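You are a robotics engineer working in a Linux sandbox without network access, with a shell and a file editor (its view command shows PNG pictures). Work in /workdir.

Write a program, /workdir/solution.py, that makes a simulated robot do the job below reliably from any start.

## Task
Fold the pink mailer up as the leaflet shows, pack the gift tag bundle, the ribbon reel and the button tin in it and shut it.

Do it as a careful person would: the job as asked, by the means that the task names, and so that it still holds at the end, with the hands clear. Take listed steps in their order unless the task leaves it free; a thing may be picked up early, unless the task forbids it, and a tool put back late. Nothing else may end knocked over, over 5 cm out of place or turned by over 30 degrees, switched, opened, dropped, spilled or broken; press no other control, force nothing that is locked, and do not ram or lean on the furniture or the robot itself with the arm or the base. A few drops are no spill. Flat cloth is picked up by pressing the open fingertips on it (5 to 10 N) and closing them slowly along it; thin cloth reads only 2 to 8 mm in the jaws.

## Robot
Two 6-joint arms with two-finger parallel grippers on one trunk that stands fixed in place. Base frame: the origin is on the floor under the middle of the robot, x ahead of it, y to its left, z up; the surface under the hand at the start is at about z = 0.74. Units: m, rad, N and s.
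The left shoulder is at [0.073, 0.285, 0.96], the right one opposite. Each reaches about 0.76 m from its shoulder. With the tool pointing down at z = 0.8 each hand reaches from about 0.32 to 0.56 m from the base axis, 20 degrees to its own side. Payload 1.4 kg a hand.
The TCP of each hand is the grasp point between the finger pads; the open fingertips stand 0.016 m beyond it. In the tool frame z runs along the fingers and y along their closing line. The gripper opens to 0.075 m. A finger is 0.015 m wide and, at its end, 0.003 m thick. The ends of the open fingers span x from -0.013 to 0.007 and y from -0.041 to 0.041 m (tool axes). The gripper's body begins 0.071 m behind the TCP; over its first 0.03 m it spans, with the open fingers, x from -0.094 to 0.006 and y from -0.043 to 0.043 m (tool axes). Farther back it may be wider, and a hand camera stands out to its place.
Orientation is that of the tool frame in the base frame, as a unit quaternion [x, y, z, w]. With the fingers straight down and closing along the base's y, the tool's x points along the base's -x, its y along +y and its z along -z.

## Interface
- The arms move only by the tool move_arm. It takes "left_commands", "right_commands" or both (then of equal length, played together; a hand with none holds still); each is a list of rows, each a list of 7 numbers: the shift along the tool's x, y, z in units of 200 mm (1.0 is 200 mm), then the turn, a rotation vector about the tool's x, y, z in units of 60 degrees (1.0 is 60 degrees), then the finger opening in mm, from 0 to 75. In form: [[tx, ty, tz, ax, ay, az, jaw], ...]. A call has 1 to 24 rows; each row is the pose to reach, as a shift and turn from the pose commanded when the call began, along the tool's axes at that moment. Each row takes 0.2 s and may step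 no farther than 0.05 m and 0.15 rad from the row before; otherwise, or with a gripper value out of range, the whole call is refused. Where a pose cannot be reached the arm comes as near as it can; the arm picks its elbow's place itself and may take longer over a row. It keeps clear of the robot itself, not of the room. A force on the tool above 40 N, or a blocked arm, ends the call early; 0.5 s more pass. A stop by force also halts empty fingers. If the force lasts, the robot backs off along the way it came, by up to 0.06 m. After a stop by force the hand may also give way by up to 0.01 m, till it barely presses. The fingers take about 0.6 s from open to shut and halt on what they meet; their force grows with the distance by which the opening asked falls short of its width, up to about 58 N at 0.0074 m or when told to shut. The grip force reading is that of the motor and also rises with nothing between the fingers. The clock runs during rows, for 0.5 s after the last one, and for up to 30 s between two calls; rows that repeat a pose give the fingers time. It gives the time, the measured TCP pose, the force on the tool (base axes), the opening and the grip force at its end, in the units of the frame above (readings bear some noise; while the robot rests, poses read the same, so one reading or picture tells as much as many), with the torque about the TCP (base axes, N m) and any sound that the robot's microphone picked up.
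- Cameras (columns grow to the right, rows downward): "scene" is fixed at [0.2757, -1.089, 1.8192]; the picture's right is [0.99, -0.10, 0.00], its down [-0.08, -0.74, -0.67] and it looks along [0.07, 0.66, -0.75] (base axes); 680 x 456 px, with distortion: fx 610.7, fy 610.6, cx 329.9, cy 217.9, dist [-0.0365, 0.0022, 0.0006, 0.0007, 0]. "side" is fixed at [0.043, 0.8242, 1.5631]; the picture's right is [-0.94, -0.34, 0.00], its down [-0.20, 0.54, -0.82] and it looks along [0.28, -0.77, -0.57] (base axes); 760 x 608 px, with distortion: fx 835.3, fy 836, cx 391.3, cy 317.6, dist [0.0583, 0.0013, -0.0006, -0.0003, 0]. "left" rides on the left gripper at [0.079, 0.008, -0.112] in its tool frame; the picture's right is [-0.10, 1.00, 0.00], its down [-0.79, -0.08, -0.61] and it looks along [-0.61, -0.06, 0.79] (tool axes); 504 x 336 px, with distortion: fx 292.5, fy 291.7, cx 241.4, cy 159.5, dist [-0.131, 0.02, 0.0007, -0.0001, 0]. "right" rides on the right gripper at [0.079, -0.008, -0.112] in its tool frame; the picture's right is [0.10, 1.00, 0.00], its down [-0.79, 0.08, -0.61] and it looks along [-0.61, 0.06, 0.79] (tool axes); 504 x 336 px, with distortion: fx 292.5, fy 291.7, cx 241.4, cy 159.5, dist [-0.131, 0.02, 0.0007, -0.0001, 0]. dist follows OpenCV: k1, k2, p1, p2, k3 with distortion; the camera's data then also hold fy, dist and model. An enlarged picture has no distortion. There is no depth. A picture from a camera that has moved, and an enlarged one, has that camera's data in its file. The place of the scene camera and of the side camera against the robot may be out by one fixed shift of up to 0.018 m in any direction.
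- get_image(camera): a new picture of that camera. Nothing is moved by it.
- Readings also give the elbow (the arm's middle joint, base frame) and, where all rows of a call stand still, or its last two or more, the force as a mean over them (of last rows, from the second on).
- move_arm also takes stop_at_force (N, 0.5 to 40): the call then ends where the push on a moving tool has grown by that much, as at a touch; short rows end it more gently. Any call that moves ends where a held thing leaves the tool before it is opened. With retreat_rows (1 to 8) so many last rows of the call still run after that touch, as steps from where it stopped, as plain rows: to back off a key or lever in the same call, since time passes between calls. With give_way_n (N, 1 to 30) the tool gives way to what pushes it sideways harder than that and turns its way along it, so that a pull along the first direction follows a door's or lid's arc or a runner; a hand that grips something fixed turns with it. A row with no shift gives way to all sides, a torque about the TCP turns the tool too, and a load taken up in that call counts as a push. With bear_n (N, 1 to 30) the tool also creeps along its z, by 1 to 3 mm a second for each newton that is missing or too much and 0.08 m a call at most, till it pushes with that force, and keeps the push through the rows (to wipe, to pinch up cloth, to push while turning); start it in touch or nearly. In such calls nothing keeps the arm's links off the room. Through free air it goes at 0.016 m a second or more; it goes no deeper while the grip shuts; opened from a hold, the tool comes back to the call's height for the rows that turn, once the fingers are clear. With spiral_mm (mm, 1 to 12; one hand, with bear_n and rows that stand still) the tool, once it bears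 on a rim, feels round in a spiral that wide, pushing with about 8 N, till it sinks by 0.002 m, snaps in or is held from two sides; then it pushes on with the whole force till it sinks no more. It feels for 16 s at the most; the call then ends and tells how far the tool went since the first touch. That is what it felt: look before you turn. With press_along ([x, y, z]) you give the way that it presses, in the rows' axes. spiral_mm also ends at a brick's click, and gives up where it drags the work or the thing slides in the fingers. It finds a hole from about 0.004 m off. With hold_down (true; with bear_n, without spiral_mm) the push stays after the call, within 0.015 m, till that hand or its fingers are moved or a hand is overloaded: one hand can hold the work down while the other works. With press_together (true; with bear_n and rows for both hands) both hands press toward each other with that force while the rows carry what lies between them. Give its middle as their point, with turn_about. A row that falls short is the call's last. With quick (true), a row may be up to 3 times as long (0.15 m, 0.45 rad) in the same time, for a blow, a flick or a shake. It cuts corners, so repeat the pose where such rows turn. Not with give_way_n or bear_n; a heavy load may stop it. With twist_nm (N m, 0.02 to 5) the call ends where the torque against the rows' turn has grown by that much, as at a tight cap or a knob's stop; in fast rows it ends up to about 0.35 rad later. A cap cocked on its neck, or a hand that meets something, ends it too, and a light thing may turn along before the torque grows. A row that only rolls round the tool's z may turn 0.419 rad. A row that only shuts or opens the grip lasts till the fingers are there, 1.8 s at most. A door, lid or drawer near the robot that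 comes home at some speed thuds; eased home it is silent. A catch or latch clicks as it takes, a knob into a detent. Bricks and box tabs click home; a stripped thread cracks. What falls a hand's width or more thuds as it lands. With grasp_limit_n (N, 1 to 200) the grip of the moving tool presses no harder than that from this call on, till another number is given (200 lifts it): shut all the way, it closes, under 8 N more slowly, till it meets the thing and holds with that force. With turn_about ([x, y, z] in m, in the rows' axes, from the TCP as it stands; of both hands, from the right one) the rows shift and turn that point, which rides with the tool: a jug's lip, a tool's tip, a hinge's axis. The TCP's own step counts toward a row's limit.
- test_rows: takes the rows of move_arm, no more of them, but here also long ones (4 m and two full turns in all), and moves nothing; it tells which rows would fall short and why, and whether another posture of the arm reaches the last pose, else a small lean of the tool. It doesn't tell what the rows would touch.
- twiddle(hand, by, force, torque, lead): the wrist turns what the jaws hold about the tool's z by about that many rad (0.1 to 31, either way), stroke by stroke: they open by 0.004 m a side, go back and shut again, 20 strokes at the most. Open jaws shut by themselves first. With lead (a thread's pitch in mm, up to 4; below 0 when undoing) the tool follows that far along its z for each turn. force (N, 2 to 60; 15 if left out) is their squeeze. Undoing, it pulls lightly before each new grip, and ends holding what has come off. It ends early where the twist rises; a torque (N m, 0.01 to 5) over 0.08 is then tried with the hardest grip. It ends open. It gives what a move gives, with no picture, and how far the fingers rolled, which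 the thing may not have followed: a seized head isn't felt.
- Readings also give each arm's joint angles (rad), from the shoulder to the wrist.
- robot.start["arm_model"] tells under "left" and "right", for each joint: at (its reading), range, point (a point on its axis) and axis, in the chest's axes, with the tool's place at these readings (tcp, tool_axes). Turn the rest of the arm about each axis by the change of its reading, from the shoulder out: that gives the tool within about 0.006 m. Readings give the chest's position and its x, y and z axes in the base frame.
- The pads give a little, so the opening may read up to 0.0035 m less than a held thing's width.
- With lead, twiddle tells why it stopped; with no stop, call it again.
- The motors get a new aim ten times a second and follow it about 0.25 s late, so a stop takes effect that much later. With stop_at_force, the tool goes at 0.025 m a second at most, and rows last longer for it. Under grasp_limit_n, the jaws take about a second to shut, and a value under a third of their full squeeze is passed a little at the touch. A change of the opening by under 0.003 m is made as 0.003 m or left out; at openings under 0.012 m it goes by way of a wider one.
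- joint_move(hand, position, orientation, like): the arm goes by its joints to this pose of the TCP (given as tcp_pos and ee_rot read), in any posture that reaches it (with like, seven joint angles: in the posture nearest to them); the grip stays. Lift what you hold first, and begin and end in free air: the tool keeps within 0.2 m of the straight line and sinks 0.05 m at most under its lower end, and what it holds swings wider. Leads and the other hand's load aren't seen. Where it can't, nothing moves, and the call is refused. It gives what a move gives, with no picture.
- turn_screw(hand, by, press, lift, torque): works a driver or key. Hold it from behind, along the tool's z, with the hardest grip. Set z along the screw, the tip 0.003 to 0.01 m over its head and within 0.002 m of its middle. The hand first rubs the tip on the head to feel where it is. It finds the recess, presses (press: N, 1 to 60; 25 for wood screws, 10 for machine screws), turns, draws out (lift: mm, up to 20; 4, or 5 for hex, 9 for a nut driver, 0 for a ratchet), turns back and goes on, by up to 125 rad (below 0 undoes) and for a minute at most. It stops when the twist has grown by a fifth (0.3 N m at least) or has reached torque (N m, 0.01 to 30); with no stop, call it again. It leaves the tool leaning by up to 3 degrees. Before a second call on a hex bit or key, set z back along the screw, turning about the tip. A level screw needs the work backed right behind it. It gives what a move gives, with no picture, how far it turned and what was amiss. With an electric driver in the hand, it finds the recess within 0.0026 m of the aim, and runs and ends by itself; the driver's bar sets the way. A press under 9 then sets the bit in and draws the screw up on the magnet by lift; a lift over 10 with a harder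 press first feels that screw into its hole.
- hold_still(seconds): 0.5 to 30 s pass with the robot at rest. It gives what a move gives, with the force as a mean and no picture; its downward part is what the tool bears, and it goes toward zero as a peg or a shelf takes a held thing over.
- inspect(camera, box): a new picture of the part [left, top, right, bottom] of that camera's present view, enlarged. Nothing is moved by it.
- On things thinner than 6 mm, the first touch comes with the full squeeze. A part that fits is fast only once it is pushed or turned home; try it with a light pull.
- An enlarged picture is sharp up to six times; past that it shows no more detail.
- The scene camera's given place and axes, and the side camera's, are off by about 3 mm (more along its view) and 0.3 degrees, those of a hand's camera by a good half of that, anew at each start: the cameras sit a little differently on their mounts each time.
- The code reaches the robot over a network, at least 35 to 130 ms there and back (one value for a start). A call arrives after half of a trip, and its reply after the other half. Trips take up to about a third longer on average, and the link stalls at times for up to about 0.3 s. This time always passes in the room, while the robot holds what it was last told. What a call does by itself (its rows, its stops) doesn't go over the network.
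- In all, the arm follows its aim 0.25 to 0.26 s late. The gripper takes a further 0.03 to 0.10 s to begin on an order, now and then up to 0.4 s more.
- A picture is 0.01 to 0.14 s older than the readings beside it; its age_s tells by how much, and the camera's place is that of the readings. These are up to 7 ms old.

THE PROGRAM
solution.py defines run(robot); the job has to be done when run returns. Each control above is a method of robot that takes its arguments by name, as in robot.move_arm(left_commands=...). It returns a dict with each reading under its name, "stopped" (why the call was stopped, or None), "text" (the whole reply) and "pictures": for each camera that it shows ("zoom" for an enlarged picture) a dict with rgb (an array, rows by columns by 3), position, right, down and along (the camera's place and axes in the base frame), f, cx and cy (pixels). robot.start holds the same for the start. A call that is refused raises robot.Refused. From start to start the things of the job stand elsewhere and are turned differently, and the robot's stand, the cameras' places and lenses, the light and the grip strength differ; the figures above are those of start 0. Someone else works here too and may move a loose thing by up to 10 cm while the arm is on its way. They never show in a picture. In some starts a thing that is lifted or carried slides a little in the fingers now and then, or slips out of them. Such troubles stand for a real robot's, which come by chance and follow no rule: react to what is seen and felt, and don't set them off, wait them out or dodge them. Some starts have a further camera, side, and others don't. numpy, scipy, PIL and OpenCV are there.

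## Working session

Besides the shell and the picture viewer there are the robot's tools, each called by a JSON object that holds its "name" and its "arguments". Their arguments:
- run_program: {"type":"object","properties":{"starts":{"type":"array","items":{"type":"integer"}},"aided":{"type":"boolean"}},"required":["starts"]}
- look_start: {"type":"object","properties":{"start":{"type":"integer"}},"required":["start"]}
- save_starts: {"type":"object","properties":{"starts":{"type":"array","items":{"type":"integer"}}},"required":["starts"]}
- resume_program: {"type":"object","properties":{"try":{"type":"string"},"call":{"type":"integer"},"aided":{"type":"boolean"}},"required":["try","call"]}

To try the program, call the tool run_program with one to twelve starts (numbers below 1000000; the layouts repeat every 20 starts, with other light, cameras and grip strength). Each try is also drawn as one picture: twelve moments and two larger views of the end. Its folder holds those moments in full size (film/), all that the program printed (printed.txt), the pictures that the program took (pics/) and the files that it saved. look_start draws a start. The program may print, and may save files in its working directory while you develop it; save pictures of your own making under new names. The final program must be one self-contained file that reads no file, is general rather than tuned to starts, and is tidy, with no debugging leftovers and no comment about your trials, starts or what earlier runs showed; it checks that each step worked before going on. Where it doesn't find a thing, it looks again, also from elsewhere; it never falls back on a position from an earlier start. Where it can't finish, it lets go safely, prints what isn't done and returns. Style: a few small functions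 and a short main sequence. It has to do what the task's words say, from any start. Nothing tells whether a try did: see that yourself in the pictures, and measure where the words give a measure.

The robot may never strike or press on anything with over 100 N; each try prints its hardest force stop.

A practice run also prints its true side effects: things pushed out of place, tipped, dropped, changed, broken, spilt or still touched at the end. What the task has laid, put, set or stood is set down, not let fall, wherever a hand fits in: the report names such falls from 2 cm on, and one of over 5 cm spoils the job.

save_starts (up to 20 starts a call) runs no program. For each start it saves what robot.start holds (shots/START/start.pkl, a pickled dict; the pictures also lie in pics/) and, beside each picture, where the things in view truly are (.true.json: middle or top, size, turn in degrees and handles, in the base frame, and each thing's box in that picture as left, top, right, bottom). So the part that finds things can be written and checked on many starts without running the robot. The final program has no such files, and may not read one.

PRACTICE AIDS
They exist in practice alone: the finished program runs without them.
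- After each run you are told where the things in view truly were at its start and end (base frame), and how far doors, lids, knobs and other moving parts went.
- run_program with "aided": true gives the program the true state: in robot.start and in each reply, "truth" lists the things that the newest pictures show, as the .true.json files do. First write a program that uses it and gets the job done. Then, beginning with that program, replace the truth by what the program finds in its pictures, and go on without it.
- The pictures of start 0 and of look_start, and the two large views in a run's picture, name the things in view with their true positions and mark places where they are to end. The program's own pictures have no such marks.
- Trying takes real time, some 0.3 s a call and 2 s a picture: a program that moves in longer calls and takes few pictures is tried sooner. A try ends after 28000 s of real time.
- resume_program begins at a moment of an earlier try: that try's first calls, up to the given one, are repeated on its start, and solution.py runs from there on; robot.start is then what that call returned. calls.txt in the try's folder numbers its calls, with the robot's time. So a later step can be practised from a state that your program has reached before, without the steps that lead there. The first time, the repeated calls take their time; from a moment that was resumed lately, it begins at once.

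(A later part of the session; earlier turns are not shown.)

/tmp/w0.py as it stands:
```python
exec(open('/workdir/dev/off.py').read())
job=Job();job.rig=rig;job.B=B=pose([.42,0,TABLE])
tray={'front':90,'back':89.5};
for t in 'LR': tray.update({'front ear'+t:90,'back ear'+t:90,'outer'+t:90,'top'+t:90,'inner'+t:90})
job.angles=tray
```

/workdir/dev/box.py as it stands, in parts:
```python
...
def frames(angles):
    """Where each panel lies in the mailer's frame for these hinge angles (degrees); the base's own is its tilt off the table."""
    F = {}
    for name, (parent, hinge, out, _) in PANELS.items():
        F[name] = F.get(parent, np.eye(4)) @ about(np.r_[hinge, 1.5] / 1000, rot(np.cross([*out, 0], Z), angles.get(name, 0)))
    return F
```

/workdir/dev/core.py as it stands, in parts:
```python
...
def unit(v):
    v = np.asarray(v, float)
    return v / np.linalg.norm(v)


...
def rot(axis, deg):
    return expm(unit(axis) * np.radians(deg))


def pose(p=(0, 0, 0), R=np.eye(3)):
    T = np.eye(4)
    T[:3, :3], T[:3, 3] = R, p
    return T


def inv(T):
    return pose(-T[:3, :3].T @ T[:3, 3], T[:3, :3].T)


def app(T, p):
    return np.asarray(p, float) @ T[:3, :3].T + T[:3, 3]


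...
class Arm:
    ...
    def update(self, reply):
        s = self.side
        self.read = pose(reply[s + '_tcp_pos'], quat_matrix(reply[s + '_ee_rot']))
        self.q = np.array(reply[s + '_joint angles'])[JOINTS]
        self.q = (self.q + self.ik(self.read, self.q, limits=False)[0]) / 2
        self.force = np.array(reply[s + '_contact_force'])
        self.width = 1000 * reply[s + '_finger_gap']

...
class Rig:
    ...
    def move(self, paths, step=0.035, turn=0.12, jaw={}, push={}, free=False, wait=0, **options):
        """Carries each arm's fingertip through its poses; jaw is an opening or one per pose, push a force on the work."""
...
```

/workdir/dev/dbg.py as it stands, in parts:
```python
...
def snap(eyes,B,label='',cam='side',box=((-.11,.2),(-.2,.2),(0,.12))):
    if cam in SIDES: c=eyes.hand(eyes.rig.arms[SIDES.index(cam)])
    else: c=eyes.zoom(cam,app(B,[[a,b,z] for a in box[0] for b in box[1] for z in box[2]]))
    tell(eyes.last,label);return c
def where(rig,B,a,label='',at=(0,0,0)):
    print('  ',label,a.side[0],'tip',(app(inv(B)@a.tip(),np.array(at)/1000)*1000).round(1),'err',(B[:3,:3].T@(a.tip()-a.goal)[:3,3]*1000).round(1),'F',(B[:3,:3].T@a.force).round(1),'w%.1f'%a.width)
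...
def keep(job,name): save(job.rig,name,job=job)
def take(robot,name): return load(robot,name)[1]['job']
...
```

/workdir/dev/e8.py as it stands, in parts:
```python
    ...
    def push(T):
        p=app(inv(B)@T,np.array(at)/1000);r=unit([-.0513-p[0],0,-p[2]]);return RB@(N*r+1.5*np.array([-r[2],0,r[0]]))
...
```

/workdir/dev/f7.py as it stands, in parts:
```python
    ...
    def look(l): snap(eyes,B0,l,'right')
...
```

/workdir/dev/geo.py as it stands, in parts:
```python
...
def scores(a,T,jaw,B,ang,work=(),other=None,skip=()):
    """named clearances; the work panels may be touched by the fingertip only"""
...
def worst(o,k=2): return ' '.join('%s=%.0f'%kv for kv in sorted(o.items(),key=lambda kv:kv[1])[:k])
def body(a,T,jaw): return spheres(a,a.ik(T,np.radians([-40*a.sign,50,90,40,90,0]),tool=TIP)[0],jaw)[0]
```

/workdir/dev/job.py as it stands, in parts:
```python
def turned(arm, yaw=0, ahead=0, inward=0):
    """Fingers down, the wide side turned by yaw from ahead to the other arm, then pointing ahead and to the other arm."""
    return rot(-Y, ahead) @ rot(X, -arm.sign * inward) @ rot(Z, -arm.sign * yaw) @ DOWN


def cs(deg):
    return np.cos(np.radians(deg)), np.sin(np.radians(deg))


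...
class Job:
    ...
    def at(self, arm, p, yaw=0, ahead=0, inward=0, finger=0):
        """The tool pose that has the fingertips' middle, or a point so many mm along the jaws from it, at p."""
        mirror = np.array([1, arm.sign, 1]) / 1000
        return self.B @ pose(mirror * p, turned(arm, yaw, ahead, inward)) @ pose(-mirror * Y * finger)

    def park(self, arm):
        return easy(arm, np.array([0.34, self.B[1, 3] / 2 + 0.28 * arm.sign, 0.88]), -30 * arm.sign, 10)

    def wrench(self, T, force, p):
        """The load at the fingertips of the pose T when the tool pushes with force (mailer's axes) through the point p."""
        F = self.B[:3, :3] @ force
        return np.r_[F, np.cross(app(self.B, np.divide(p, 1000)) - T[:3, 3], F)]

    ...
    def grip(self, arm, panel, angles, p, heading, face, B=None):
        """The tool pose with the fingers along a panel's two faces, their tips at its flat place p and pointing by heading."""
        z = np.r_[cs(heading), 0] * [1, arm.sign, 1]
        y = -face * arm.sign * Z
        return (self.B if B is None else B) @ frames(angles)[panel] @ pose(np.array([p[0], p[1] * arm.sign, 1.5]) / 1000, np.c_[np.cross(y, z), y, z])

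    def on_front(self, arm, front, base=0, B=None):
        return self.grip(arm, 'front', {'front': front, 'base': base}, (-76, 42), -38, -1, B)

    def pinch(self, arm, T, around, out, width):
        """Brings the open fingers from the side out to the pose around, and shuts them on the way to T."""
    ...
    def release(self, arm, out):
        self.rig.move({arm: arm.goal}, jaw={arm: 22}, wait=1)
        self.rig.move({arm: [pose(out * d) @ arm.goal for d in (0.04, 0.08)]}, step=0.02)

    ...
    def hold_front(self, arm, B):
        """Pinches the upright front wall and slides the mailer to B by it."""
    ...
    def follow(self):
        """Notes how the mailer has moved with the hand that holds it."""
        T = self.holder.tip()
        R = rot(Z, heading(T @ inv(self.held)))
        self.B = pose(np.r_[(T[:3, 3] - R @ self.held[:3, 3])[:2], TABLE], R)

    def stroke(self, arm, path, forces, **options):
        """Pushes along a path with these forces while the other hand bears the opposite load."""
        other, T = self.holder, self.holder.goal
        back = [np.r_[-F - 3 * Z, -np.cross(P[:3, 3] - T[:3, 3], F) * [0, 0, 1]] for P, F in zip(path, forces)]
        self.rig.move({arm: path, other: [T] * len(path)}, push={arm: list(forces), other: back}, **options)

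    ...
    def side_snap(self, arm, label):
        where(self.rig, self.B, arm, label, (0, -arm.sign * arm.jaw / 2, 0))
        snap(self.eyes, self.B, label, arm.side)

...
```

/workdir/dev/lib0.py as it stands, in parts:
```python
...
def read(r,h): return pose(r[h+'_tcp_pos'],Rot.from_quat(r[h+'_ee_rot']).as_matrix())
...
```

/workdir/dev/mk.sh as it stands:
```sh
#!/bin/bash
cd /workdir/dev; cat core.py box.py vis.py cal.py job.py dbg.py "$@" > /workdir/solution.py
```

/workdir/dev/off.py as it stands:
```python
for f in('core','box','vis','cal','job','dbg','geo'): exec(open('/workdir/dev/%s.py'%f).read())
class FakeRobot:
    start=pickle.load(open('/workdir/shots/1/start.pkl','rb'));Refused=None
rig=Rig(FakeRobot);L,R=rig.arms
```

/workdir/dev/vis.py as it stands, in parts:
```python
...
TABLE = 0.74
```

```bash
cd /workdir/dev; cat >> job.py <<'EOF'

    def on_wing(self, arm, angle, out=0):
        """The pose with the shut fingertips against a wing's outside, and the way they push."""
        wing = 'wing' + arm.side[0].upper()
        give = 5 * cs(angle)[0] * np.clip(angle / 20, 0, 1)
        T = frames({**self.angles, wing: angle, 'lid': self.angles.get('lid', 0) + give})[wing]
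        p = app(T, np.array([153, arm.sign * (114 + out), -3.5]) / 1000) * [1000, 1000 * arm.sign, 1000]
        return self.at(arm, p, 70, np.interp(angle, (0, 90, 160), (-6, 20, 35)), 50), self.B[:3, :3] @ T[:3, 2]

    def fold_wing(self, arm, top=160):
        rig, wing = self.rig, 'wing' + arm.side[0].upper()
        rest = self.angles.get(wing, 0)
        self.follow()
        rig.move({arm: [self.on_wing(arm, a, out)[0] for a, out in ((rest + 10, 60), (rest - 15, 40), (rest - 20, 0))]}, jaw={arm: 0}, step=0.02)
        where(rig, self.B, arm, 'behind')
        angles = (*np.arange(rest, top, 9), top)
        path, ways = zip(*[self.on_wing(arm, a) for a in angles])
        forces = [w * np.interp(a - rest, (0, 20), (0, 2)) for a, w in zip(angles, ways)]
        for k in (slice(0, 6), slice(6, 12), slice(12, 99)):
            self.stroke(arm, list(path[k]), forces[k], step=0.006); self.side_snap(arm, 'wing %d' % angles[k][-1])
        rig.robot.hold_still(seconds=2)
        path = [self.on_wing(arm, a)[0] for a in (135, 115, 95, 78)] + [self.on_wing(arm, 50, 35)[0]]
        self.stroke(arm, path, np.zeros((5, 3)), step=0.012)
        self.angles[wing] = 90

    def start_flap(self, arm, top=72):
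        rig = self.rig

        def pose_at(a):
            return self.grip(arm, 'flap', {**self.angles, 'flap': a}, (226, 35), -142, 1)
        self.follow()
        T = pose_at(self.angles.get('flap', 0))
        self.pinch(arm, T, T, unit(Z - T[:3, 2]), 26)
        rig.move({arm: [pose_at(a) for a in np.linspace(0, top, 8)[1:]]}, wait=4); self.side_snap(arm, 'bent')
        rig.move({arm: [pose_at(a) for a in (55, 0.55 * top)]})
        self.release(arm, -arm.goal[:3, 2])
        self.angles['flap'] = 0.55 * top

    def astride(self, arm, lid, flap, lean=0, r=33, lift=0, behind=1):
        """The pose and opening with one finger behind the lid and the other's tip on the flap's outside."""
        F = frames({**self.angles, 'lid': lid, 'flap': flap})
        R = F['lid'][:3, :3] @ rot(Y, 90 + lean) @ turned(arm, 90, 0, 30)
        tip = app(F['flap'], np.array([204 + r, 20 * arm.sign, -lift]) / 1000)
        back = F['lid'][:3, :3] @ rot(Y, lean) @ -Z
        width = (app(F['lid'], np.array([204 - r, 0, -behind]) / 1000) - tip) @ back
        return self.B @ pose(tip + back * width / 2, R), 1000 * width

    def fold_flap(self, arm):
        rig, rest = self.rig, self.angles['flap']
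        self.follow()
        lid = self.angles.get('lid', 0)
        T, w = self.astride(arm, lid, rest, lift=8, behind=6)
        rig.move({arm: [pose(Z * 0.04) @ T, T]}, jaw={arm: w + 4}, step=0.02)
        angles = np.arange(rest, 175, 10)
        path, widths = zip(*[self.astride(arm, lid, a, lift=np.interp(a, (60, 110), (4, 1))) for a in angles])
        forces = [-2 * Z * max(0, cs(a - 90)[0]) for a in angles]
        for k in (slice(0, 5), slice(5, 9), slice(9, 99)):
            self.stroke(arm, list(path[k]), forces[k], step=0.006, jaw={arm: widths[k]}); self.side_snap(arm, 'flap %d' % angles[k][-1])
        rig.move({arm: self.astride(arm, lid, 178)[0]}, jaw={arm: 0}, wait=3); self.side_snap(arm, 'flat')
EOF
cat > h3.py <<'EOF'
def run(robot):
    job=take(robot,'a7');rig=job.rig;L,R=rig.arms
    job.held=inv(job.B)@R.tip()
    job.fold_wing(L)
    rig.move({L:job.at(L,(-50,150,120),60,0,35)},free=True)
    job.release(R,Z)
    rig.move({R:job.at(R,(-50,170,110),20,10,30)},free=True)
    job.look([L,R])
    job.hold_front(L,pose([.42,0,TABLE]))
    job.look([R]);job.held=inv(job.B)@L.tip()
    job.fold_wing(R)
    rig.move({R:job.at(R,(10,150,190),70,10,45)},free=True)
    job.look([R]);job.held=inv(job.B)@L.tip()
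    keep(job,'a8')
    snap(job.eyes,job.B,'','side',((-.07,.07),(-.13,.13),(0,.2)))
    job.start_flap(R)
    job.fold_flap(R)
    keep(job,'a9')
    snap(job.eyes,job.B,'','side',((-.07,.07),(-.13,.13),(0,.2)))
EOF
cat > /tmp/w.py <<'EOF'
exec(open('/tmp/w0.py').read())
tray.update(wingL=90,wingR=90)
H=body(L,job.on_front(L,90),3)
for lid,fl,lean in((0,40,0),(0,90,0),(0,130,0),(0,178,0),(30,178,0),(50,178,0),(60,165,10),(75,150,25),(75,110,40)):
    T,w=job.astride(R,lid,fl,lean)
    print(lid,fl,lean,(app(inv(B),T[:3,3])*1000).round(),T[:3,2].round(2),-T[:3,0].round(2),round(w,1),worst(scores(R,T,w,B,{**tray,'lid':lid,'flap':fl},work=('flap','lid'),other=H if lid==0 else None),3))
EOF
python3 /tmp/w.py
```

```text
0 40 0 [ 44. -20. 181.] [-0.01  0.5  -0.87] [0.   0.87 0.5 ] 22.6 flap:finger=12 J4=28 arm:finger=29
0 90 0 [ 37. -20. 156.] [-0.01  0.5  -0.87] [0.   0.87 0.5 ] 35.5 arm:finger=13 flap:finger=17 lid:finger=17
0 130 0 [ 41. -20. 134.] [-0.01  0.5  -0.87] [0.   0.87 0.5 ] 28.7 arm:finger=6 lid:finger=8 flap:finger=8
0 178 0 [ 52. -20. 121.] [-0.01  0.5  -0.87] [0.   0.87 0.5 ] 5.2 lid:finger=5 flap:finger=6 arm:finger=11
30 178 0 [ 19. -20. 113.] [ 0.43  0.5  -0.75] [-0.25  0.87  0.44] 5.2 lid:finger=5 flap:finger=6 wingR:finger=34
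50 178 0 [  1. -20.  98.] [ 0.66  0.5  -0.56] [-0.38  0.87  0.32] 5.2 lid:finger=5 flap:finger=6 wingR:finger=34
60 165 10 [ -8. -20.  85.] [ 0.66  0.5  -0.56] [-0.38  0.87  0.32] 12.6 lid:finger=7 flap:finger=7 wingR:finger=35
75 150 25 [-15. -20.  65.] [ 0.66  0.5  -0.56] [-0.38  0.87  0.32] 20.6 lid:finger=7 flap:finger=7 front:finger=12
75 110 40 [-26. -20.  60.] [ 0.49  0.5  -0.71] [-0.28  0.87  0.41] 40.9 front:finger=-3 lid:finger=14 flap:finger=14
```

```bash
cd /workdir/dev; ./mk.sh h3.py
```

```text
(no output)
```

{"name": "resume_program", "arguments": {"try": "054_start13", "call": 237, "aided": true}}

```text
start 13: the program ran to its end; ended at 479 s after 52 calls; force stops 0; side effects: mailer front is still touched; mailer lid is still touched; picture: runs/055_start13/film.png
truly, at the start (base frame, m): pink mailer middle [0.382, 0.0, 0.741], turned -118.0 degrees; gift tag bundle middle [0.508, 0.306, 0.748], turned 60.0 degrees; pink mailer inside top [0.386, -0.002, 0.743], turned -118.0 degrees; ribbon reel middle [0.377, -0.276, 0.748], turned -35.0 degrees; button tin middle [0.462, -0.257, 0.748], turned 83.0 degrees; pink mailer front wall middle [0.314, 0.037, 0.741], turned to 0.0 degrees (shut 90.0, open 0.0); pink mailer left front ear middle [0.368, 0.135, 0.741], turned to -0.0 degrees (shut 90.0, open 0.0); pink mailer right inner wall middle [0.297, -0.158, 0.741], turned to 0.0 degrees (shut 90.0, open 0.0); pink mailer right back ear middle [0.397, -0.135, 0.741], turned to 0.0 degrees (shut 90.0, open 0.0); pink mailer right wall top middle [0.311, -0.132, 0.741], turned to 0.0 degrees (shut 90.0, open 0.0); pink mailer left outer wall middle [0.439, 0.105, 0.741], turned to -0.0 degrees (shut 90.0, open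 0.0); pink mailer right lid wing middle [0.471, -0.163, 0.741], turned to 0.0 degrees (shut 90.0, open 0.0); pink mailer right outer wall middle [0.325, -0.106, 0.741], turned to -0.0 degrees (shut 90.0, open 0.0); pink mailer left wall top middle [0.453, 0.132, 0.741], turned to -0.0 degrees (shut 90.0, open 0.0); pink mailer right front ear middle [0.262, -0.063, 0.741], turned to -0.0 degrees (shut 90.0, open 0.0); pink mailer left inner wall middle [0.467, 0.157, 0.741], turned to 0.0 degrees (shut 90.0, open 0.0)
truly, at the end (base frame, m): pink mailer middle [0.417, 0.0, 0.742], turned -90.0 degrees; gift tag bundle middle [0.508, 0.306, 0.748], turned 60.0 degrees; pink mailer inside top [0.421, 0.0, 0.743], turned -90.0 degrees; ribbon reel middle [0.377, -0.276, 0.748], turned -35.0 degrees; button tin middle [0.462, -0.257, 0.748], turned 83.0 degrees; pink mailer lid middle [0.463, 0.0, 0.844], turned to 4.4 degrees (shut 90.0, open 0.0); pink mailer left front ear middle [0.388, 0.09, 0.767], turned to 89.4 degrees (shut 90.0, open 0.0); pink mailer front wall middle [0.366, 0.0, 0.768], turned to 90.0 degrees (shut 90.0, open 0.0); pink mailer left inner wall middle [0.417, 0.087, 0.769], turned to 92.3 degrees (shut 90.0, open 0.0); pink mailer tuck flap middle [0.444, 0.0, 0.912], turned to 34.5 degrees (shut 90.0, open 0.0); pink mailer left wall top middle [0.417, 0.09, 0.795], turned to 87.0 degrees (shut 90.0, open 0.0); pink mailer right lid wing middle [0.444, -0.083, 0.843], turned to 85.1 degrees (shut 90.0, open 0.0); pink mailer left outer wall middle [0.417, 0.094, 0.768], turned to 89.5 degrees (shut 90.0, open 0.0); pink mailer left back ear middle [0.446, 0.09, 0.766], turned to 89.4 degrees (shut 90.0, open 0.0); pink mailer back wall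 middle [0.468, 0.0, 0.768], turned to 90.7 degrees (shut 90.0, open 0.0); pink mailer right wall top middle [0.417, -0.09, 0.794], turned to 93.2 degrees (shut 90.0, open 0.0)
truly, parts that move: pink mailer front wall turns from 90 (shut) to 0 (open) degrees: 0 at the start, 0 to 91.4 on the way, 90 at the end; pink mailer left front ear turns from 90 (shut) to 0 (open) degrees: -0 at the start, -0 to 95.4 on the way, 89.4 at the end; pink mailer right inner wall turns from 90 (shut) to 0 (open) degrees: 0 at the start, 0 to 100.6 on the way, 85.8 at the end; pink mailer right back ear turns from 90 (shut) to 0 (open) degrees: 0 at the start, 0 to 89.5 on the way, 89.4 at the end; pink mailer right wall top turns from 90 (shut) to 0 (open) degrees: 0 at the start, 0 to 93.6 on the way, 93.2 at the end; pink mailer left outer wall turns from 90 (shut) to 0 (open) degrees: -0 at the start, -0 to 90.5 on the way, 89.5 at the end; pink mailer right lid wing turns from 90 (shut) to 0 (open) degrees: 0 at the start, 0 to 151.5 on the way, 85.1 at the end; pink mailer right outer wall turns from 90 (shut) to 0 (open) degrees: -0 at the start, -0 to 89.6 on the way, 89.5 at the end
=89 Lin=92 Lliwi=8 Lou=90 Lto=87 Rliwi=1 Rto=94 ba=91 fr=90
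     fit-true (1.0 -0.8 0.4) moved (-0.9 -2.4 -0.6) tipfix [[-0.2, 0.4, 1.8]] [248 402]
   behind r tip [  64.2 -111.5   99.6] err [-0.6 -0.8 -3.8] F [10.7 -1.5 -0.6] w0.0
   wing 46 r tip [  27.7 -108.6  100.3] err [ 0.4 -0.9 -1.2] F [ 8.5 -3.2 -1.5] w0.0
[wing 46] box (415.0 -2.0 -1.0) tilt 1 z 3 Lbaea=89 Lfrea=90 Lin=92 Lou=90 Lto=87 Rin=86 Rliwi=32 Rou=90 Rto=94 ba=92 fr=91
   wing 100 r tip [ 19.  -80.4 101.5] err [ 0.9  0.8 -1.7] F [ 7.3 -2.4 -0.9] w0.0
[wing 100] box (416.0 -2.0 0.0) tilt 0 z 2 Lbaea=89 Lfrea=89 Lin=92 Lou=90 Lto=87 Rin=86 Rliwi=101 Rou=90 Rto=93 fr=90
   wing 160 r tip [ 44.5 -54.8 108.9] err [ 6.3 -1.1  4.8] F [-0.1 -1.7  4. ] w0.0
[wing 160] box (416.0 -1.0 0.0) tilt 0 z 2 Lbaea=89 Lfrea=89 Lin=92 Lou=90 Lto=87 Rin=86 Rliwi=151 Rto=93 fr=90 li=-5 tufl=-1
[look] box (416.0 -1.0 0.0) tilt 0 z 1 Lbaea=89 Lfrea=89 Lin=92 Lliwi=8 Lou=90 Lto=87 Rin=86 Rliwi=85 ba=89 fr=90 li=-2
     fit-true (1.1 -1.8 0.2) moved (2.1 0.0 0.8) tipfix [[-0.5, 0.8, 2.7]] [117 223]
CHECKPOINT a8 call 270
[] box (416.0 -1.0 0.0) tilt 0 z 1 Lbaea=89 Lfrea=89 Lin=92 Lliwi=8 Lou=90 Lto=87 Rfrea=89 Rliwi=85 ba=89 fr=90 li=-2
   around r tip [ 56.3 -34.2 176.1] err [-0.6  0.8 -0. ] F [ 1.7 -0.9  3.4] w26.0
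   shut r tip [ 59.1 -33.7 177.2] err [2.2 1.3 1.1] F [5.8 1.3 3. ] w2.2
   bent r tip [ 35.  -33.5 162.1] err [-0.4  1.5  0.4] F [0.9 0.4 4.9] w2.2
[bent] box (418.0 0.0 1.0) tilt 0 z 2 Lbaea=89 Lfrea=89 Lin=92 Lou=90 Lto=87 Rliwi=85 Rto=93 ba=89 fr=90 li=1 tufl=69
   flap 79 r tip [ 30.4 -18.3 161.4] err [ 5.6  1.5 -4. ] F [12.7  3.5  2.5] w35.0
[flap 79] box (418.0 0.0 0.0) tilt 0 z 2 Lbaea=89 Lfrea=89 Lin=92 Lliwi=8 Lou=90 Lto=87 Rliwi=85 ba=92 fr=90 li=11 tufl=36
   flap 119 r tip [ 26.8 -18.6 154.5] err [ 1.2  1.3 13.5] F [ 5.6  0.  14.2] w32.1
[flap 119] box (417.0 0.0 0.0) tilt 0 z 2 Lbaea=89 Lfrea=89 Lin=92 Lliwi=8 Lou=90 Lto=87 Rliwi=85 ba=91 fr=90 li=14 tufl=35
   flap 169 r tip [ 56.2 -19.1 157.6] err [ 9.8  0.9 35.4] F [-9.  -6.   8.6] w10.8
[flap 169] box (417.0 0.0 0.0) tilt 0 z 1 Lbaea=89 Lfrea=89 Lin=92 Lliwi=8 Lou=90 Lto=87 Rliwi=85 ba=90 fr=90 li=-2 tufl=35
   flat r tip [ 57.2 -19.4 113.2] err [ 2.6  0.6 -8.1] F [2.6 0.1 3.5] w0.0
[flat] box (417.0 0.0 0.0) tilt 0 z 2 Lbaea=89 Lfrea=89 Lin=92 Lou=90 Lto=87 Rliwi=85 Rto=93 ba=91 fr=90 li=4 tufl=34
CHECKPOINT a9 call 288
[] box (417.0 0.0 0.0) tilt 0 z 2 Lbaea=89 Lfrea=89 Lin=92 Lou=90 Lto=87 Rliwi=85 Rto=93 ba=91 fr=90 li=4 tufl=34
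```

```bash
cd /workdir; head -c 2600 runs/055_start13/printed.txt
```

```text
   behind l tip [ 72.  107.9 103.5] err [0.5 0.  0.4] F [11.9  0.  -1.5] w0.0
   wing 37 l tip [ 33.1 110.6 103.1] err [-0.3  0.1  1. ] F [10.2  2.8 -1.3] w0.0
[wing 37] box (414.0 2.0 1.0) tilt 2 z 3 Lbaea=90 Lin=92 Lliwi=14 Lou=90 Lto=87 Rbaea=90 Rfrea=90 Rin=86 Rou=90 Rto=94 fr=91
   wing 91 l tip [ 32.6  89.  110.9] err [12.6  2.6  7.6] F [ 9.8  2.4 -1. ] w0.0
[wing 91] box (414.0 2.0 1.0) tilt 2 z 3 Lbaea=89 Lin=92 Lliwi=26 Lou=90 Lto=87 Rfrea=90 Rin=86 Rou=90 Rto=94 fr=91 li=9
   wing 160 l tip [ 68.5  72.5 119.3] err [28.1 18.8 14.9] F [1.1 7.1 5.1] w0.0
[wing 160] box (416.0 -1.0 -2.0) tilt 0 z 2 Lbaea=89 Lliwi=18 Lto=87 Rbaea=90 Rfrea=89 Rin=86 Rou=90 Rto=94 fr=90 li=5
[look] box (412.0 2.0 1.0) tilt 0 z 1 Lbaea=89 Lfrea=89 Lin=92 Lliwi=8 Lou=90 Lto=87 Rin=86 Rliwi=1 Rou=90 Rto=94
     fit-true (-1.5 -0.2 0.3) moved (-6.1 0.7 1.3) tipfix [[0.7, -0.7, -0.5], [-1.1, 0.9, 2.8]] [375 736]
   around l tip [-51.   42.1  27. ] err [0.3 0.1 0.8] F [-0.4  0.7  3. ] w26.0
   shut l tip [-51.3  41.6  27. ] err [ 0.  -0.4  0.8] F [-2.6  1.5  0.9] w2.4
[look] box (414.0 -2.0 -1.0) tilt 0 z 2 Lbaea=89 Lfrea=89 Lin=92 Lliwi=8 Lou=90 Lto=87 Rliwi=1 Rto=94 ba=91 fr=90
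     fit-true (1.0 -0.8 0.4) moved (-0.9 -2.4 -0.6) tipfix [[-0.2, 0.4, 1.8]] [248 402]
   behind r tip [  64.2 -111.5   99.6] err [-0.6 -0.8 -3.8] F [10.7 -1.5 -0.6] w0.0
   wing 46 r tip [  27.7 -108.6  100.3] err [ 0.4 -0.9 -1.2] F [ 8.5 -3.2 -1.5] w0.0
[wing 46] box (415.0 -2.0 -1.0) tilt 1 z 3 Lbaea=89 Lfrea=90 Lin=92 Lou=90 Lto=87 Rin=86 Rliwi=32 Rou=90 Rto=94 ba=92 fr=91
   wing 100 r tip [ 19.  -80.4 101.5] err [ 0.9  0.8 -1.7] F [ 7.3 -2.4 -0.9] w0.0
[wing 100] box (416.0 -2.0 0.0) tilt 0 z 2 Lbaea=89 Lfrea=89 Lin=92 Lou=90 Lto=87 Rin=86 Rliwi=101 Rou=90 Rto=93 fr=90
   wing 160 r tip [ 44.5 -54.8 108.9] err [ 6.3 -1.1  4.8] F [-0.1 -1.7  4. ] w0.0
[wing 160] box (416.0 -1.0 0.0) tilt 0 z 2 Lbaea=89 Lfrea=89 Lin=92 Lou=90 Lto=87 Rin=86 Rliwi=151 Rto=93 fr=90 li=-5 tufl=-1
[look] box (416.0 -1.0 0.0) tilt 0 z 1 Lbaea=89 Lfrea=89 Lin=92 Lliwi=8 Lou=90 Lto=87 Rin=86 Rliwi=85 ba=89 fr=90 li=-2
     fit-true (1.1 -1.8 0.2) moved (2.1 0.0 0.8) tipfix [[-0.5, 0.8, 2.7]] [117 223]
CHECKPOINT a8 call 270
[] box (416.0 -1.0 0.0) tilt 0 z 1 Lbaea=89 Lfrea=89 Lin=92 Lliwi=8 Lou=90 Lto=87 Rfrea=89 Rliwi=85 ba=89 fr=90 li=-2
   around r tip [ 56.3 -34.2 176.1] err [-0.6  0.8 -0. ] F [ 1.7 -0.9  3.4] w26.0
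   shut r tip [ 59.1 -33.7 177.2] err [2.2 1.3 1.1] F [5.8 1.3 3. ] w2.2
   bent r tip [ 35.  -33.5 162.1] err [-0.4  1.5  0.4] F [0.9 0.4 4.9] w2.2
[bent] box (418.0 0.0 1.0) tilt 0 z 2 Lbaea=89 Lfrea
```

```bash
cd /workdir/dev; cat > /tmp/w.py <<'EOF'
exec(open('/tmp/w0.py').read())
tray.update(wingL=90,wingR=90)
for x in (.42,.45,.47):
 job.B=B=pose([x,0,TABLE]);H=body(R,job.on_front(R,90),3)
 for hd in (-160,-150,-142):
    s=''
    for lid,a in ((0,0),(-10,50),(-15,95),(-15,105),(-15,115)):
        ang={**tray,'flap':a,'lid':lid}
        o=scores(L,job.grip(L,'flap',ang,(224,42),hd,1),3,B,ang,skip=('flap','lid'),other=H)
        s+=' | %d: %s'%(a,worst(o,2))
    print(x,hd,s)
print('wing P3')
tray.update(wingR=0)
for x in (.42,.45):
 job.B=B=pose([x,0,TABLE]);H=body(R,job.on_front(R,90),3)
 for hd in (-140,-130,-120):
    s=''
    for a in (0,45,90,110,130,150):
        ang={**tray,'wingL':a}
        o=scores(L,job.grip(L,'wingL',ang,(160,106),hd,1),3,B,ang,skip=('wingL',),other=H)
        s+=' | %d: %s'%(a,worst(o,2))
    print(x,hd,s)
EOF
python3 /tmp/w.py
```

```text
0.42 -160  | 0: J4=12 arm:finger=28 | 50: arm:finger=12 wingL:finger=38 | 95: arm:rail=-28 J4=16 | 105: ik=-56 | 115: ik=-66
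0.42 -150  | 0: J4=29 wingL:finger=40 | 50: arm:finger=32 wingL:finger=38 | 95: arm:finger=-10 J4=9 | 105: ik=-58 | 115: ik=-67
0.42 -142  | 0: wingL:finger=40 J4=40 | 50: wingL:finger=36 arm:finger=48 | 95: arm:finger=2 J4=5 | 105: ik=-59 | 115: ik=-68
0.45 -160  | 0: ik=-52 | 50: arm:finger=15 wingL:finger=38 | 95: arm:rail=-28 J4=21 | 105: ik=-55 | 115: ik=-64
0.45 -150  | 0: J4=17 wingL:finger=40 | 50: arm:finger=35 wingL:finger=38 | 95: arm:finger=-10 J4=14 | 105: ik=-56 | 115: ik=-66
0.45 -142  | 0: J4=30 wingL:finger=40 | 50: wingL:finger=36 arm:finger=50 | 95: arm:finger=2 J4=10 | 105: ik=-57 | 115: ik=-66
0.47 -160  | 0: ik=-55 | 50: arm:finger=17 wingL:finger=38 | 95: arm:rail=-28 wingL:finger=24 | 105: ik=-53 | 115: ik=-63
0.47 -150  | 0: J4=5 wingL:finger=40 | 50: arm:finger=36 wingL:finger=38 | 95: arm:finger=-10 wingL:finger=16 | 105: ik=-55 | 115: ik=-64
0.47 -142  | 0: J4=21 wingL:finger=40 | 50: wingL:finger=36 arm:finger=52 | 95: arm:finger=2 wingL:finger=11 | 105: ik=-55 | 115: ik=-64
wing P3
0.42 -140  | 0: lid:finger=15 flap:finger=19 | 45: flap:finger=15 lid:finger=16 | 90: flap:finger=9 lid:finger=16 | 110: flap:finger=4 lid:finger=12 | 130: arm:cam=-34 flap:finger=-2 | 150: arm:cam=-50 flap:finger=-9
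0.42 -130  | 0: lid:finger=17 flap:finger=28 | 45: lid:finger=17 flap:finger=26 | 90: lid:finger=17 flap:finger=22 | 110: arm:rail=12 lid:finger=15 | 130: arm:cam=-30 flap:finger=9 | 150: ik=-53
0.42 -120  | 0: lid:finger=18 flap:finger=34 | 45: lid:finger=18 flap:finger=33 | 90: lid:finger=19 flap:finger=30 | 110: arm:rail=-0 lid:finger=16 | 130: arm:j5=-46 lid:finger=12 | 150: ik=-57
0.45 -140  | 0: lid:finger=15 flap:finger=19 | 45: flap:finger=15 lid:finger=16 | 90: flap:finger=9 lid:finger=16 | 110: flap:finger=4 lid:finger=12 | 130: arm:cam=-34 flap:finger=-2 | 150: ik=-52
0.45 -130  | 0: lid:finger=17 flap:finger=28 | 45: lid:finger=17 flap:finger=26 | 90: lid:finger=17 flap:finger=22 | 110: arm:rail=12 lid:finger=15 | 130: arm:cam=-30 flap:finger=9 | 150: ik=-54
0.45 -120  | 0: lid:finger=18 flap:finger=34 | 45: lid:finger=18 flap:finger=33 | 90: lid:finger=19 flap:finger=30 | 110: arm:rail=-0 lid:finger=16 | 130: arm:j5=-40 lid:finger=12 | 150: ik=-57
```

```bash
cd /workdir/dev; python3 - <<'EOF'
s=open('job.py').read()
i=s.index("    def start_flap")
s=s[:i]+'''    def start_flap(self, arm):
        rig = self.rig

        def pose_at(lid, flap):
            return self.grip(arm, 'flap', {**self.angles, 'lid': lid, 'flap': flap}, (226, 40), -142, 1)
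        self.follow()
        T = pose_at(self.angles.get('lid', 0), self.angles.get('flap', 0))
        self.pinch(arm, T, T, unit(Z - T[:3, 2]), 26)
        path = [pose_at(-18 * s, 96 * s) for s in np.linspace(0, 1, 9)[1:]]
        self.stroke(arm, path, [self.B[:3, 0] * f for f in np.linspace(1, 3, 8)], wait=10); self.side_snap(arm, 'bent')
        self.stroke(arm, [pose_at(-9, 75), pose_at(0, 55)], np.zeros((2, 3)))
        self.release(arm, -arm.goal[:3, 2]); self.side_snap(arm, 'rest')
        self.angles.update(lid=-2, flap=54)

    def astride(self, arm, lid, flap, lean=0, r=39, lift=0, behind=1):
        """The pose and opening with one finger behind the lid and the other's tip on the flap's outside."""
        F = frames({**self.angles, 'lid': lid, 'flap': flap})
        R = F['lid'][:3, :3] @ rot(Y, 90 + lean) @ turned(arm, 90, 0, 30)
        tip = app(F['flap'], np.array([204 + r, 25 * arm.sign, -lift]) / 1000)
        back = F['lid'][:3, :3] @ rot(Y, lean) @ -Z
        width = (app(F['lid'], np.array([204 - r, 0, -behind]) / 1000) - tip) @ back
        return self.B @ pose(tip + back * width / 2, R), 1000 * width

    def fold_flap(self, arm):
        rig, rest = self.rig, self.angles['flap']
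        self.follow()
        lid = self.angles.get('lid', 0)
        T, w = self.astride(arm, lid, rest, lift=12, behind=6)
        rig.move({arm: [pose(Z * 0.04) @ T, T]}, jaw={arm: w + 4}, step=0.02)
        angles = np.arange(rest, 175, 10)
        give = np.interp(angles, (rest, rest + 10, 90, 110), (0, 4, 4, 0))
        path, widths = zip(*[self.astride(arm, lid + g, a, lift=np.interp(a, (60, 110), (4, 1)), behind=np.interp(a, (90, 120), (6, 1))) for a, g in zip(angles, give)])
        forces = [-Z * np.interp(a, (rest, 95, 120, 175), (1, 4, 3.5, 0)) for a in angles]
        for k in (slice(0, 3), slice(3, 5), slice(5, 8), slice(8, 99)):
            self.stroke(arm, list(path[k]), forces[k], step=0.006, jaw={arm: widths[k]}); self.side_snap(arm, 'flap %d' % angles[k][-1])
        rig.move({arm: self.astride(arm, lid, 178)[0]}, jaw={arm: 0}, wait=3); self.side_snap(arm, 'flat')
'''
open('job.py','w').write(s)
EOF
cat > h3.py <<'EOF'
def run(robot):
    job=take(robot,'a8');rig=job.rig;L,R=rig.arms
    job.start_flap(R)
    keep(job,'a8b')
    job.fold_flap(R)
    keep(job,'a9')
    snap(job.eyes,job.B,'','side',((-.07,.07),(-.13,.13),(0,.2)))
EOF
./mk.sh h3.py
```

```text
(no output)
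```

{"name": "resume_program", "arguments": {"try": "055_start13", "call": 270, "aided": true}}

```text
start 13: the program ran to its end; ended at 483 s after 22 calls; force stops 0; side effects: mailer front is still touched; mailer lid is still touched; mailer flap is still touched; picture: runs/056_start13/film.png
truly, at the start (base frame, m): pink mailer middle [0.382, 0.0, 0.741], turned -118.0 degrees; gift tag bundle middle [0.508, 0.306, 0.748], turned 60.0 degrees; pink mailer inside top [0.386, -0.002, 0.743], turned -118.0 degrees; ribbon reel middle [0.377, -0.276, 0.748], turned -35.0 degrees; button tin middle [0.462, -0.257, 0.748], turned 83.0 degrees; pink mailer front wall middle [0.314, 0.037, 0.741], turned to 0.0 degrees (shut 90.0, open 0.0); pink mailer left front ear middle [0.368, 0.135, 0.741], turned to -0.0 degrees (shut 90.0, open 0.0); pink mailer right inner wall middle [0.297, -0.158, 0.741], turned to 0.0 degrees (shut 90.0, open 0.0); pink mailer right back ear middle [0.397, -0.135, 0.741], turned to 0.0 degrees (shut 90.0, open 0.0); pink mailer right wall top middle [0.311, -0.132, 0.741], turned to 0.0 degrees (shut 90.0, open 0.0); pink mailer left outer wall middle [0.439, 0.105, 0.741], turned to -0.0 degrees (shut 90.0, open 0.0); pink mailer right lid wing middle [0.471, -0.163, 0.741], turned to 0.0 degrees (shut 90.0, open 0.0); pink mailer right outer wall middle [0.325, -0.106, 0.741], turned to -0.0 degrees (shut 90.0, open 0.0); pink mailer left wall top middle [0.453, 0.132, 0.741], turned to -0.0 degrees (shut 90.0, open 0.0); pink mailer right front ear middle [0.262, -0.063, 0.741], turned to -0.0 degrees (shut 90.0, open 0.0); pink mailer left inner wall middle [0.467, 0.157, 0.741], turned to 0.0 degrees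 (shut 90.0, open 0.0)
truly, at the end (base frame, m): pink mailer middle [0.418, 0.001, 0.741], turned -90.0 degrees; gift tag bundle middle [0.508, 0.306, 0.748], turned 60.0 degrees; pink mailer inside top [0.422, 0.001, 0.743], turned -90.0 degrees; ribbon reel middle [0.377, -0.276, 0.748], turned -35.0 degrees; button tin middle [0.462, -0.257, 0.748], turned 83.0 degrees; pink mailer tuck flap middle [0.467, 0.001, 0.871], turned to 172.0 degrees (shut 90.0, open 0.0); pink mailer left front ear middle [0.389, 0.091, 0.767], turned to 89.4 degrees (shut 90.0, open 0.0); pink mailer lid middle [0.47, 0.001, 0.844], turned to 0.2 degrees (shut 90.0, open 0.0); pink mailer front wall middle [0.366, 0.001, 0.768], turned to 89.9 degrees (shut 90.0, open 0.0); pink mailer left inner wall middle [0.418, 0.087, 0.769], turned to 92.2 degrees (shut 90.0, open 0.0); pink mailer right lid wing middle [0.451, -0.083, 0.845], turned to 85.1 degrees (shut 90.0, open 0.0); pink mailer left wall top middle [0.418, 0.091, 0.795], turned to 87.0 degrees (shut 90.0, open 0.0); pink mailer left outer wall middle [0.418, 0.094, 0.768], turned to 89.5 degrees (shut 90.0, open 0.0); pink mailer left back ear middle [0.448, 0.091, 0.767], turned to 89.4 degrees (shut 90.0, open 0.0); pink mailer back wall middle [0.47, 0.001, 0.768], turned to 89.4 degrees (shut 90.0, open 0.0); pink mailer right wall top middle [0.418, -0.09, 0.794], turned to 93.3 degrees (shut 90.0, open 0.0)
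truly, parts that move: pink mailer front wall turns from 90 (shut) to 0 (open) degrees: 0 at the start, 0 to 91.4 on the way, 89.9 at the end; pink mailer left front ear turns from 90 (shut) to 0 (open) degrees: -0 at the start, -0 to 89.4 on the way, 89.4 at the end; pink mailer right inner wall turns from 90 (shut) to 0 (open) degrees: 0 at the start, 0 to 85.9 on the way, 85.9 at the end; pink mailer right back ear turns from 90 (shut) to 0 (open) degrees: 0 at the start, 0 to 0 on the way, 0 at the end; pink mailer right wall top turns from 90 (shut) to 0 (open) degrees: 0 at the start, 0 to 93.6 on the way, 93.3 at the end; pink mailer left outer wall turns from 90 (shut) to 0 (open) degrees: -0 at the start, -0 to 89.5 on the way, 89.5 at the end; pink mailer right lid wing turns from 90 (shut) to 0 (open) degrees: 0 at the start, 0 to 151.5 on the way, 85.1 at the end; pink mailer right outer wall turns from 90 (shut) to 0 (open) degrees: -0 at the start, -0 to 89.5 on the way, 89.5 at the end
   around r tip [ 58.3 -40.  177.3] err [1.4 0.  1.2] F [ 1.4 -0.2  3.3] w26.0
   shut r tip [ 60.  -39.4 177.7] err [3.1 0.6 1.6] F [7.8 1.6 3.3] w2.2
   bent r tip [ 63.7 -41.3 155.5] err [ 1.1 -1.3  1.7] F [-0.5  0.6  4.2] w2.2
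[bent] box (416.0 -1.0 0.0) tilt 0 z 1 Lbaea=89 Lfrea=89 Lin=92 Lou=89 Lto=87 Rliwi=85 Rto=93 ba=86 fr=90 li=-11 tufl=92
   rest r tip [-20.7 -87.8 198.9] err [1.1 1.5 4. ] F [3.8 5.5 0.1] w22.0
[rest] box (419.0 1.0 0.0) tilt 0 z 2 Lbaea=89 Lin=92 Lliwi=8 Lou=90 Lto=87 Rin=86 Rliwi=85 ba=90 fr=90 li=1 tufl=51
CHECKPOINT a8b call 280
   flap 74 r tip [ 11.5 -23.8 165.1] err [-1.9  1.  -3.9] F [9.8 3.3 4.3] w42.0
[flap 74] box (418.0 1.0 0.0) tilt 0 z 2 Lliwi=8 Lou=90 Lto=87 Rin=86 Rliwi=85 Rou=90 Rto=93 ba=91 fr=90 li=6 tufl=74
   flap 94 r tip [  7.9 -23.7 153.3] err [-4.3  1.2 -1.9] F [-8.9 -3.1  3.6] w45.1
[flap 94] box (418.0 1.0 0.0) tilt 0 z 2 Lliwi=8 Lou=90 Lto=87 Rin=86 Rliwi=85 Rou=90 Rto=93 ba=91 fr=90 li=8 tufl=92
   flap 124 r tip [ 10.3 -24.7 136.1] err [-11.9   0.3  -0.7] F [-0.5  0.5  8.1] w36.1
[flap 124] box (418.0 1.0 0.0) tilt 0 z 2 Lin=92 Lliwi=8 Lou=90 Lto=87 Rin=86 Rliwi=85 Rto=93 ba=91 fr=90 li=8 tufl=121
   flap 174 r tip [ 46.3 -23.7 127.7] err [-2.1  1.3 11.8] F [-10.2  -4.3   2.9] w9.0
[flap 174] box (418.0 1.0 0.0) tilt 0 z 1 Lfrea=89 Lin=92 Lliwi=8 Lou=90 Lto=87 Rliwi=85 Rto=93 ba=90 fr=90 li=-1 tufl=168
   flat r tip [ 52.5 -23.8 127. ] err [-2.3  1.2 11.7] F [-12.8  -5.2   2.7] w5.9
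[flat] box (418.0 1.0 0.0) tilt 0 z 1 Lfrea=89 Lin=92 Lliwi=8 Lou=90 Lto=87 Rliwi=85 Rto=93 ba=89 fr=90 tufl=172
CHECKPOINT a9 call 291
[] box (418.0 1.0 0.0) tilt 0 z 1 Lbaea=89 Lfrea=89 Lin=92 Lou=90 Lto=87 Rliwi=85 Rto=93 ba=89 fr=90 tufl=172
```

```bash
cd /workdir/dev; python3 - <<'EOF'
s=open('job.py').read()
i=s.index("    def fold_wing")
s=s[:i]+'''    def start_wing(self, arm, top=104):
        rig, wing = self.rig, 'wing' + arm.side[0].upper()

        def pose_at(angle):
            return self.grip(arm, wing, {**self.angles, wing: angle}, (160, 106), -130, 1)
        self.follow()
        rest = self.angles.get(wing, 0)
        T = pose_at(rest)
        self.pinch(arm, T, T, -T[:3, 2], 26)
        rig.move({arm: [pose_at(a) for a in np.linspace(rest, top, 9)[1:]]}, wait=4); self.side_snap(arm, 'bent')
        rig.move({arm: [pose_at(a) for a in (80, 0.55 * top)]})
        self.release(arm, -arm.goal[:3, 2]); self.side_snap(arm, 'rest')
        self.angles[wing] = 0.55 * top

'''+s[i:]
s=s.replace("forces = [w * np.interp(a - rest, (0, 20), (0, 2)) for a, w in zip(angles, ways)]","forces = [w * np.interp(a, (rest, 100), (0.5, 3)) for a, w in zip(angles, ways)]")
s=s.replace("for k in (slice(0, 6), slice(6, 12), slice(12, 99)):\n            self.stroke(arm, list(path[k]), forces[k], step=0.006); self.side_snap(arm, 'wing","for k in (slice(0, 6), slice(6, 99)):\n            self.stroke(arm, list(path[k]), forces[k], step=0.006); self.side_snap(arm, 'wing")
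s=s.replace("give = 5 * cs(angle)[0] * np.clip(angle / 20, 0, 1)","give = np.interp(angle, (100, 150), (0, -5))")
s=s.replace("((rest + 10, 60), (rest - 15, 40), (rest - 20, 0))","((rest - 15, 55), (rest - 25, 25), (rest - 22, 0))")
s=s.replace("def fold_wing(self, arm, top=160)","def fold_wing(self, arm, top=165)")
s+='''
    def on_lid(self, arm, lid, back, ahead, width):
        """The pose with one fingertip on the lid, so many mm back from its end, and the other finger in front."""
        R = rot(-Y, ahead) @ turned(arm, 90, 0, 30)
        tip = app(frames({**self.angles, 'lid': lid})['lid'], np.array([204 - back, 25 * arm.sign, -1]) / 1000)
        return self.B @ pose(tip - rot(-Y, ahead) @ X * width / 2000, R)

    def shut(self, arm):
        rig = self.rig
        F = [self.B @ frames({**self.angles, 'lid': a})['lid'] for a in np.linspace(0, 50, 7)]
        path = [T @ inv(F[0]) @ arm.tip() for T in F[1:]]
        rig.move({arm: path}, push={arm: [self.wrench(T, -2.5 * Z, (-51, 25 * arm.sign, 0)) for T in path]}, step=0.012); self.side_snap(arm, 'lid 50')
        keys = np.array([(60, 27, 50, 13), (70, 25, 45, 22), (70, 16, 30, 36), (80, 14, 22, 38), (90, 14, 15, 38)])
        for k in keys:
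            rig.move({arm: self.on_lid(arm, *k)}, jaw={arm: [k[3]]}, push={arm: -2.5 * Z}, step=0.006); self.side_snap(arm, 'lid %d' % k[0])
        rig.move({arm: arm.goal}, push={arm: -10 * Z}, wait=5); self.side_snap(arm, 'pressed')
        rig.move({arm: [pose([0, 0, z]) @ arm.goal for z in (0, 0.015, 0.09)]}, step=0.01); self.side_snap(arm, 'free')
'''
open('job.py','w').write(s)
EOF
cat > h3.py <<'EOF'
def run(robot):
    job=take(robot,'a7');rig=job.rig;L,R=rig.arms
    job.held=inv(job.B)@R.tip()
    job.start_wing(L)
    job.fold_wing(L)
    rig.move({L:job.at(L,(-50,150,120),60,0,35)},free=True)
    job.release(R,Z)
    rig.move({R:job.at(R,(-50,170,110),20,10,30)},free=True)
    job.look([L,R])
    job.hold_front(L,pose([.44,0,TABLE]))
    job.look([R]);job.held=inv(job.B)@L.tip()
    job.start_wing(R)
    job.fold_wing(R)
    rig.move({R:job.at(R,(10,150,190),70,10,45)},free=True)
    job.look([R]);job.held=inv(job.B)@L.tip()
    keep(job,'a8')
    job.start_flap(R)
    job.fold_flap(R)
    job.follow()
    job.release(L,unit(Z-L.goal[:3,2]));rig.move({L:job.park(L)},free=True)
    keep(job,'a9')
    snap(job.eyes,job.B,'','side',((-.07,.07),(-.13,.13),(0,.2)))
    job.shut(R)
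    snap(job.eyes,job.B,'','side',((-.07,.07),(-.13,.13),(0,.2)))
EOF
./mk.sh h3.py
```

```text
(no output)
```

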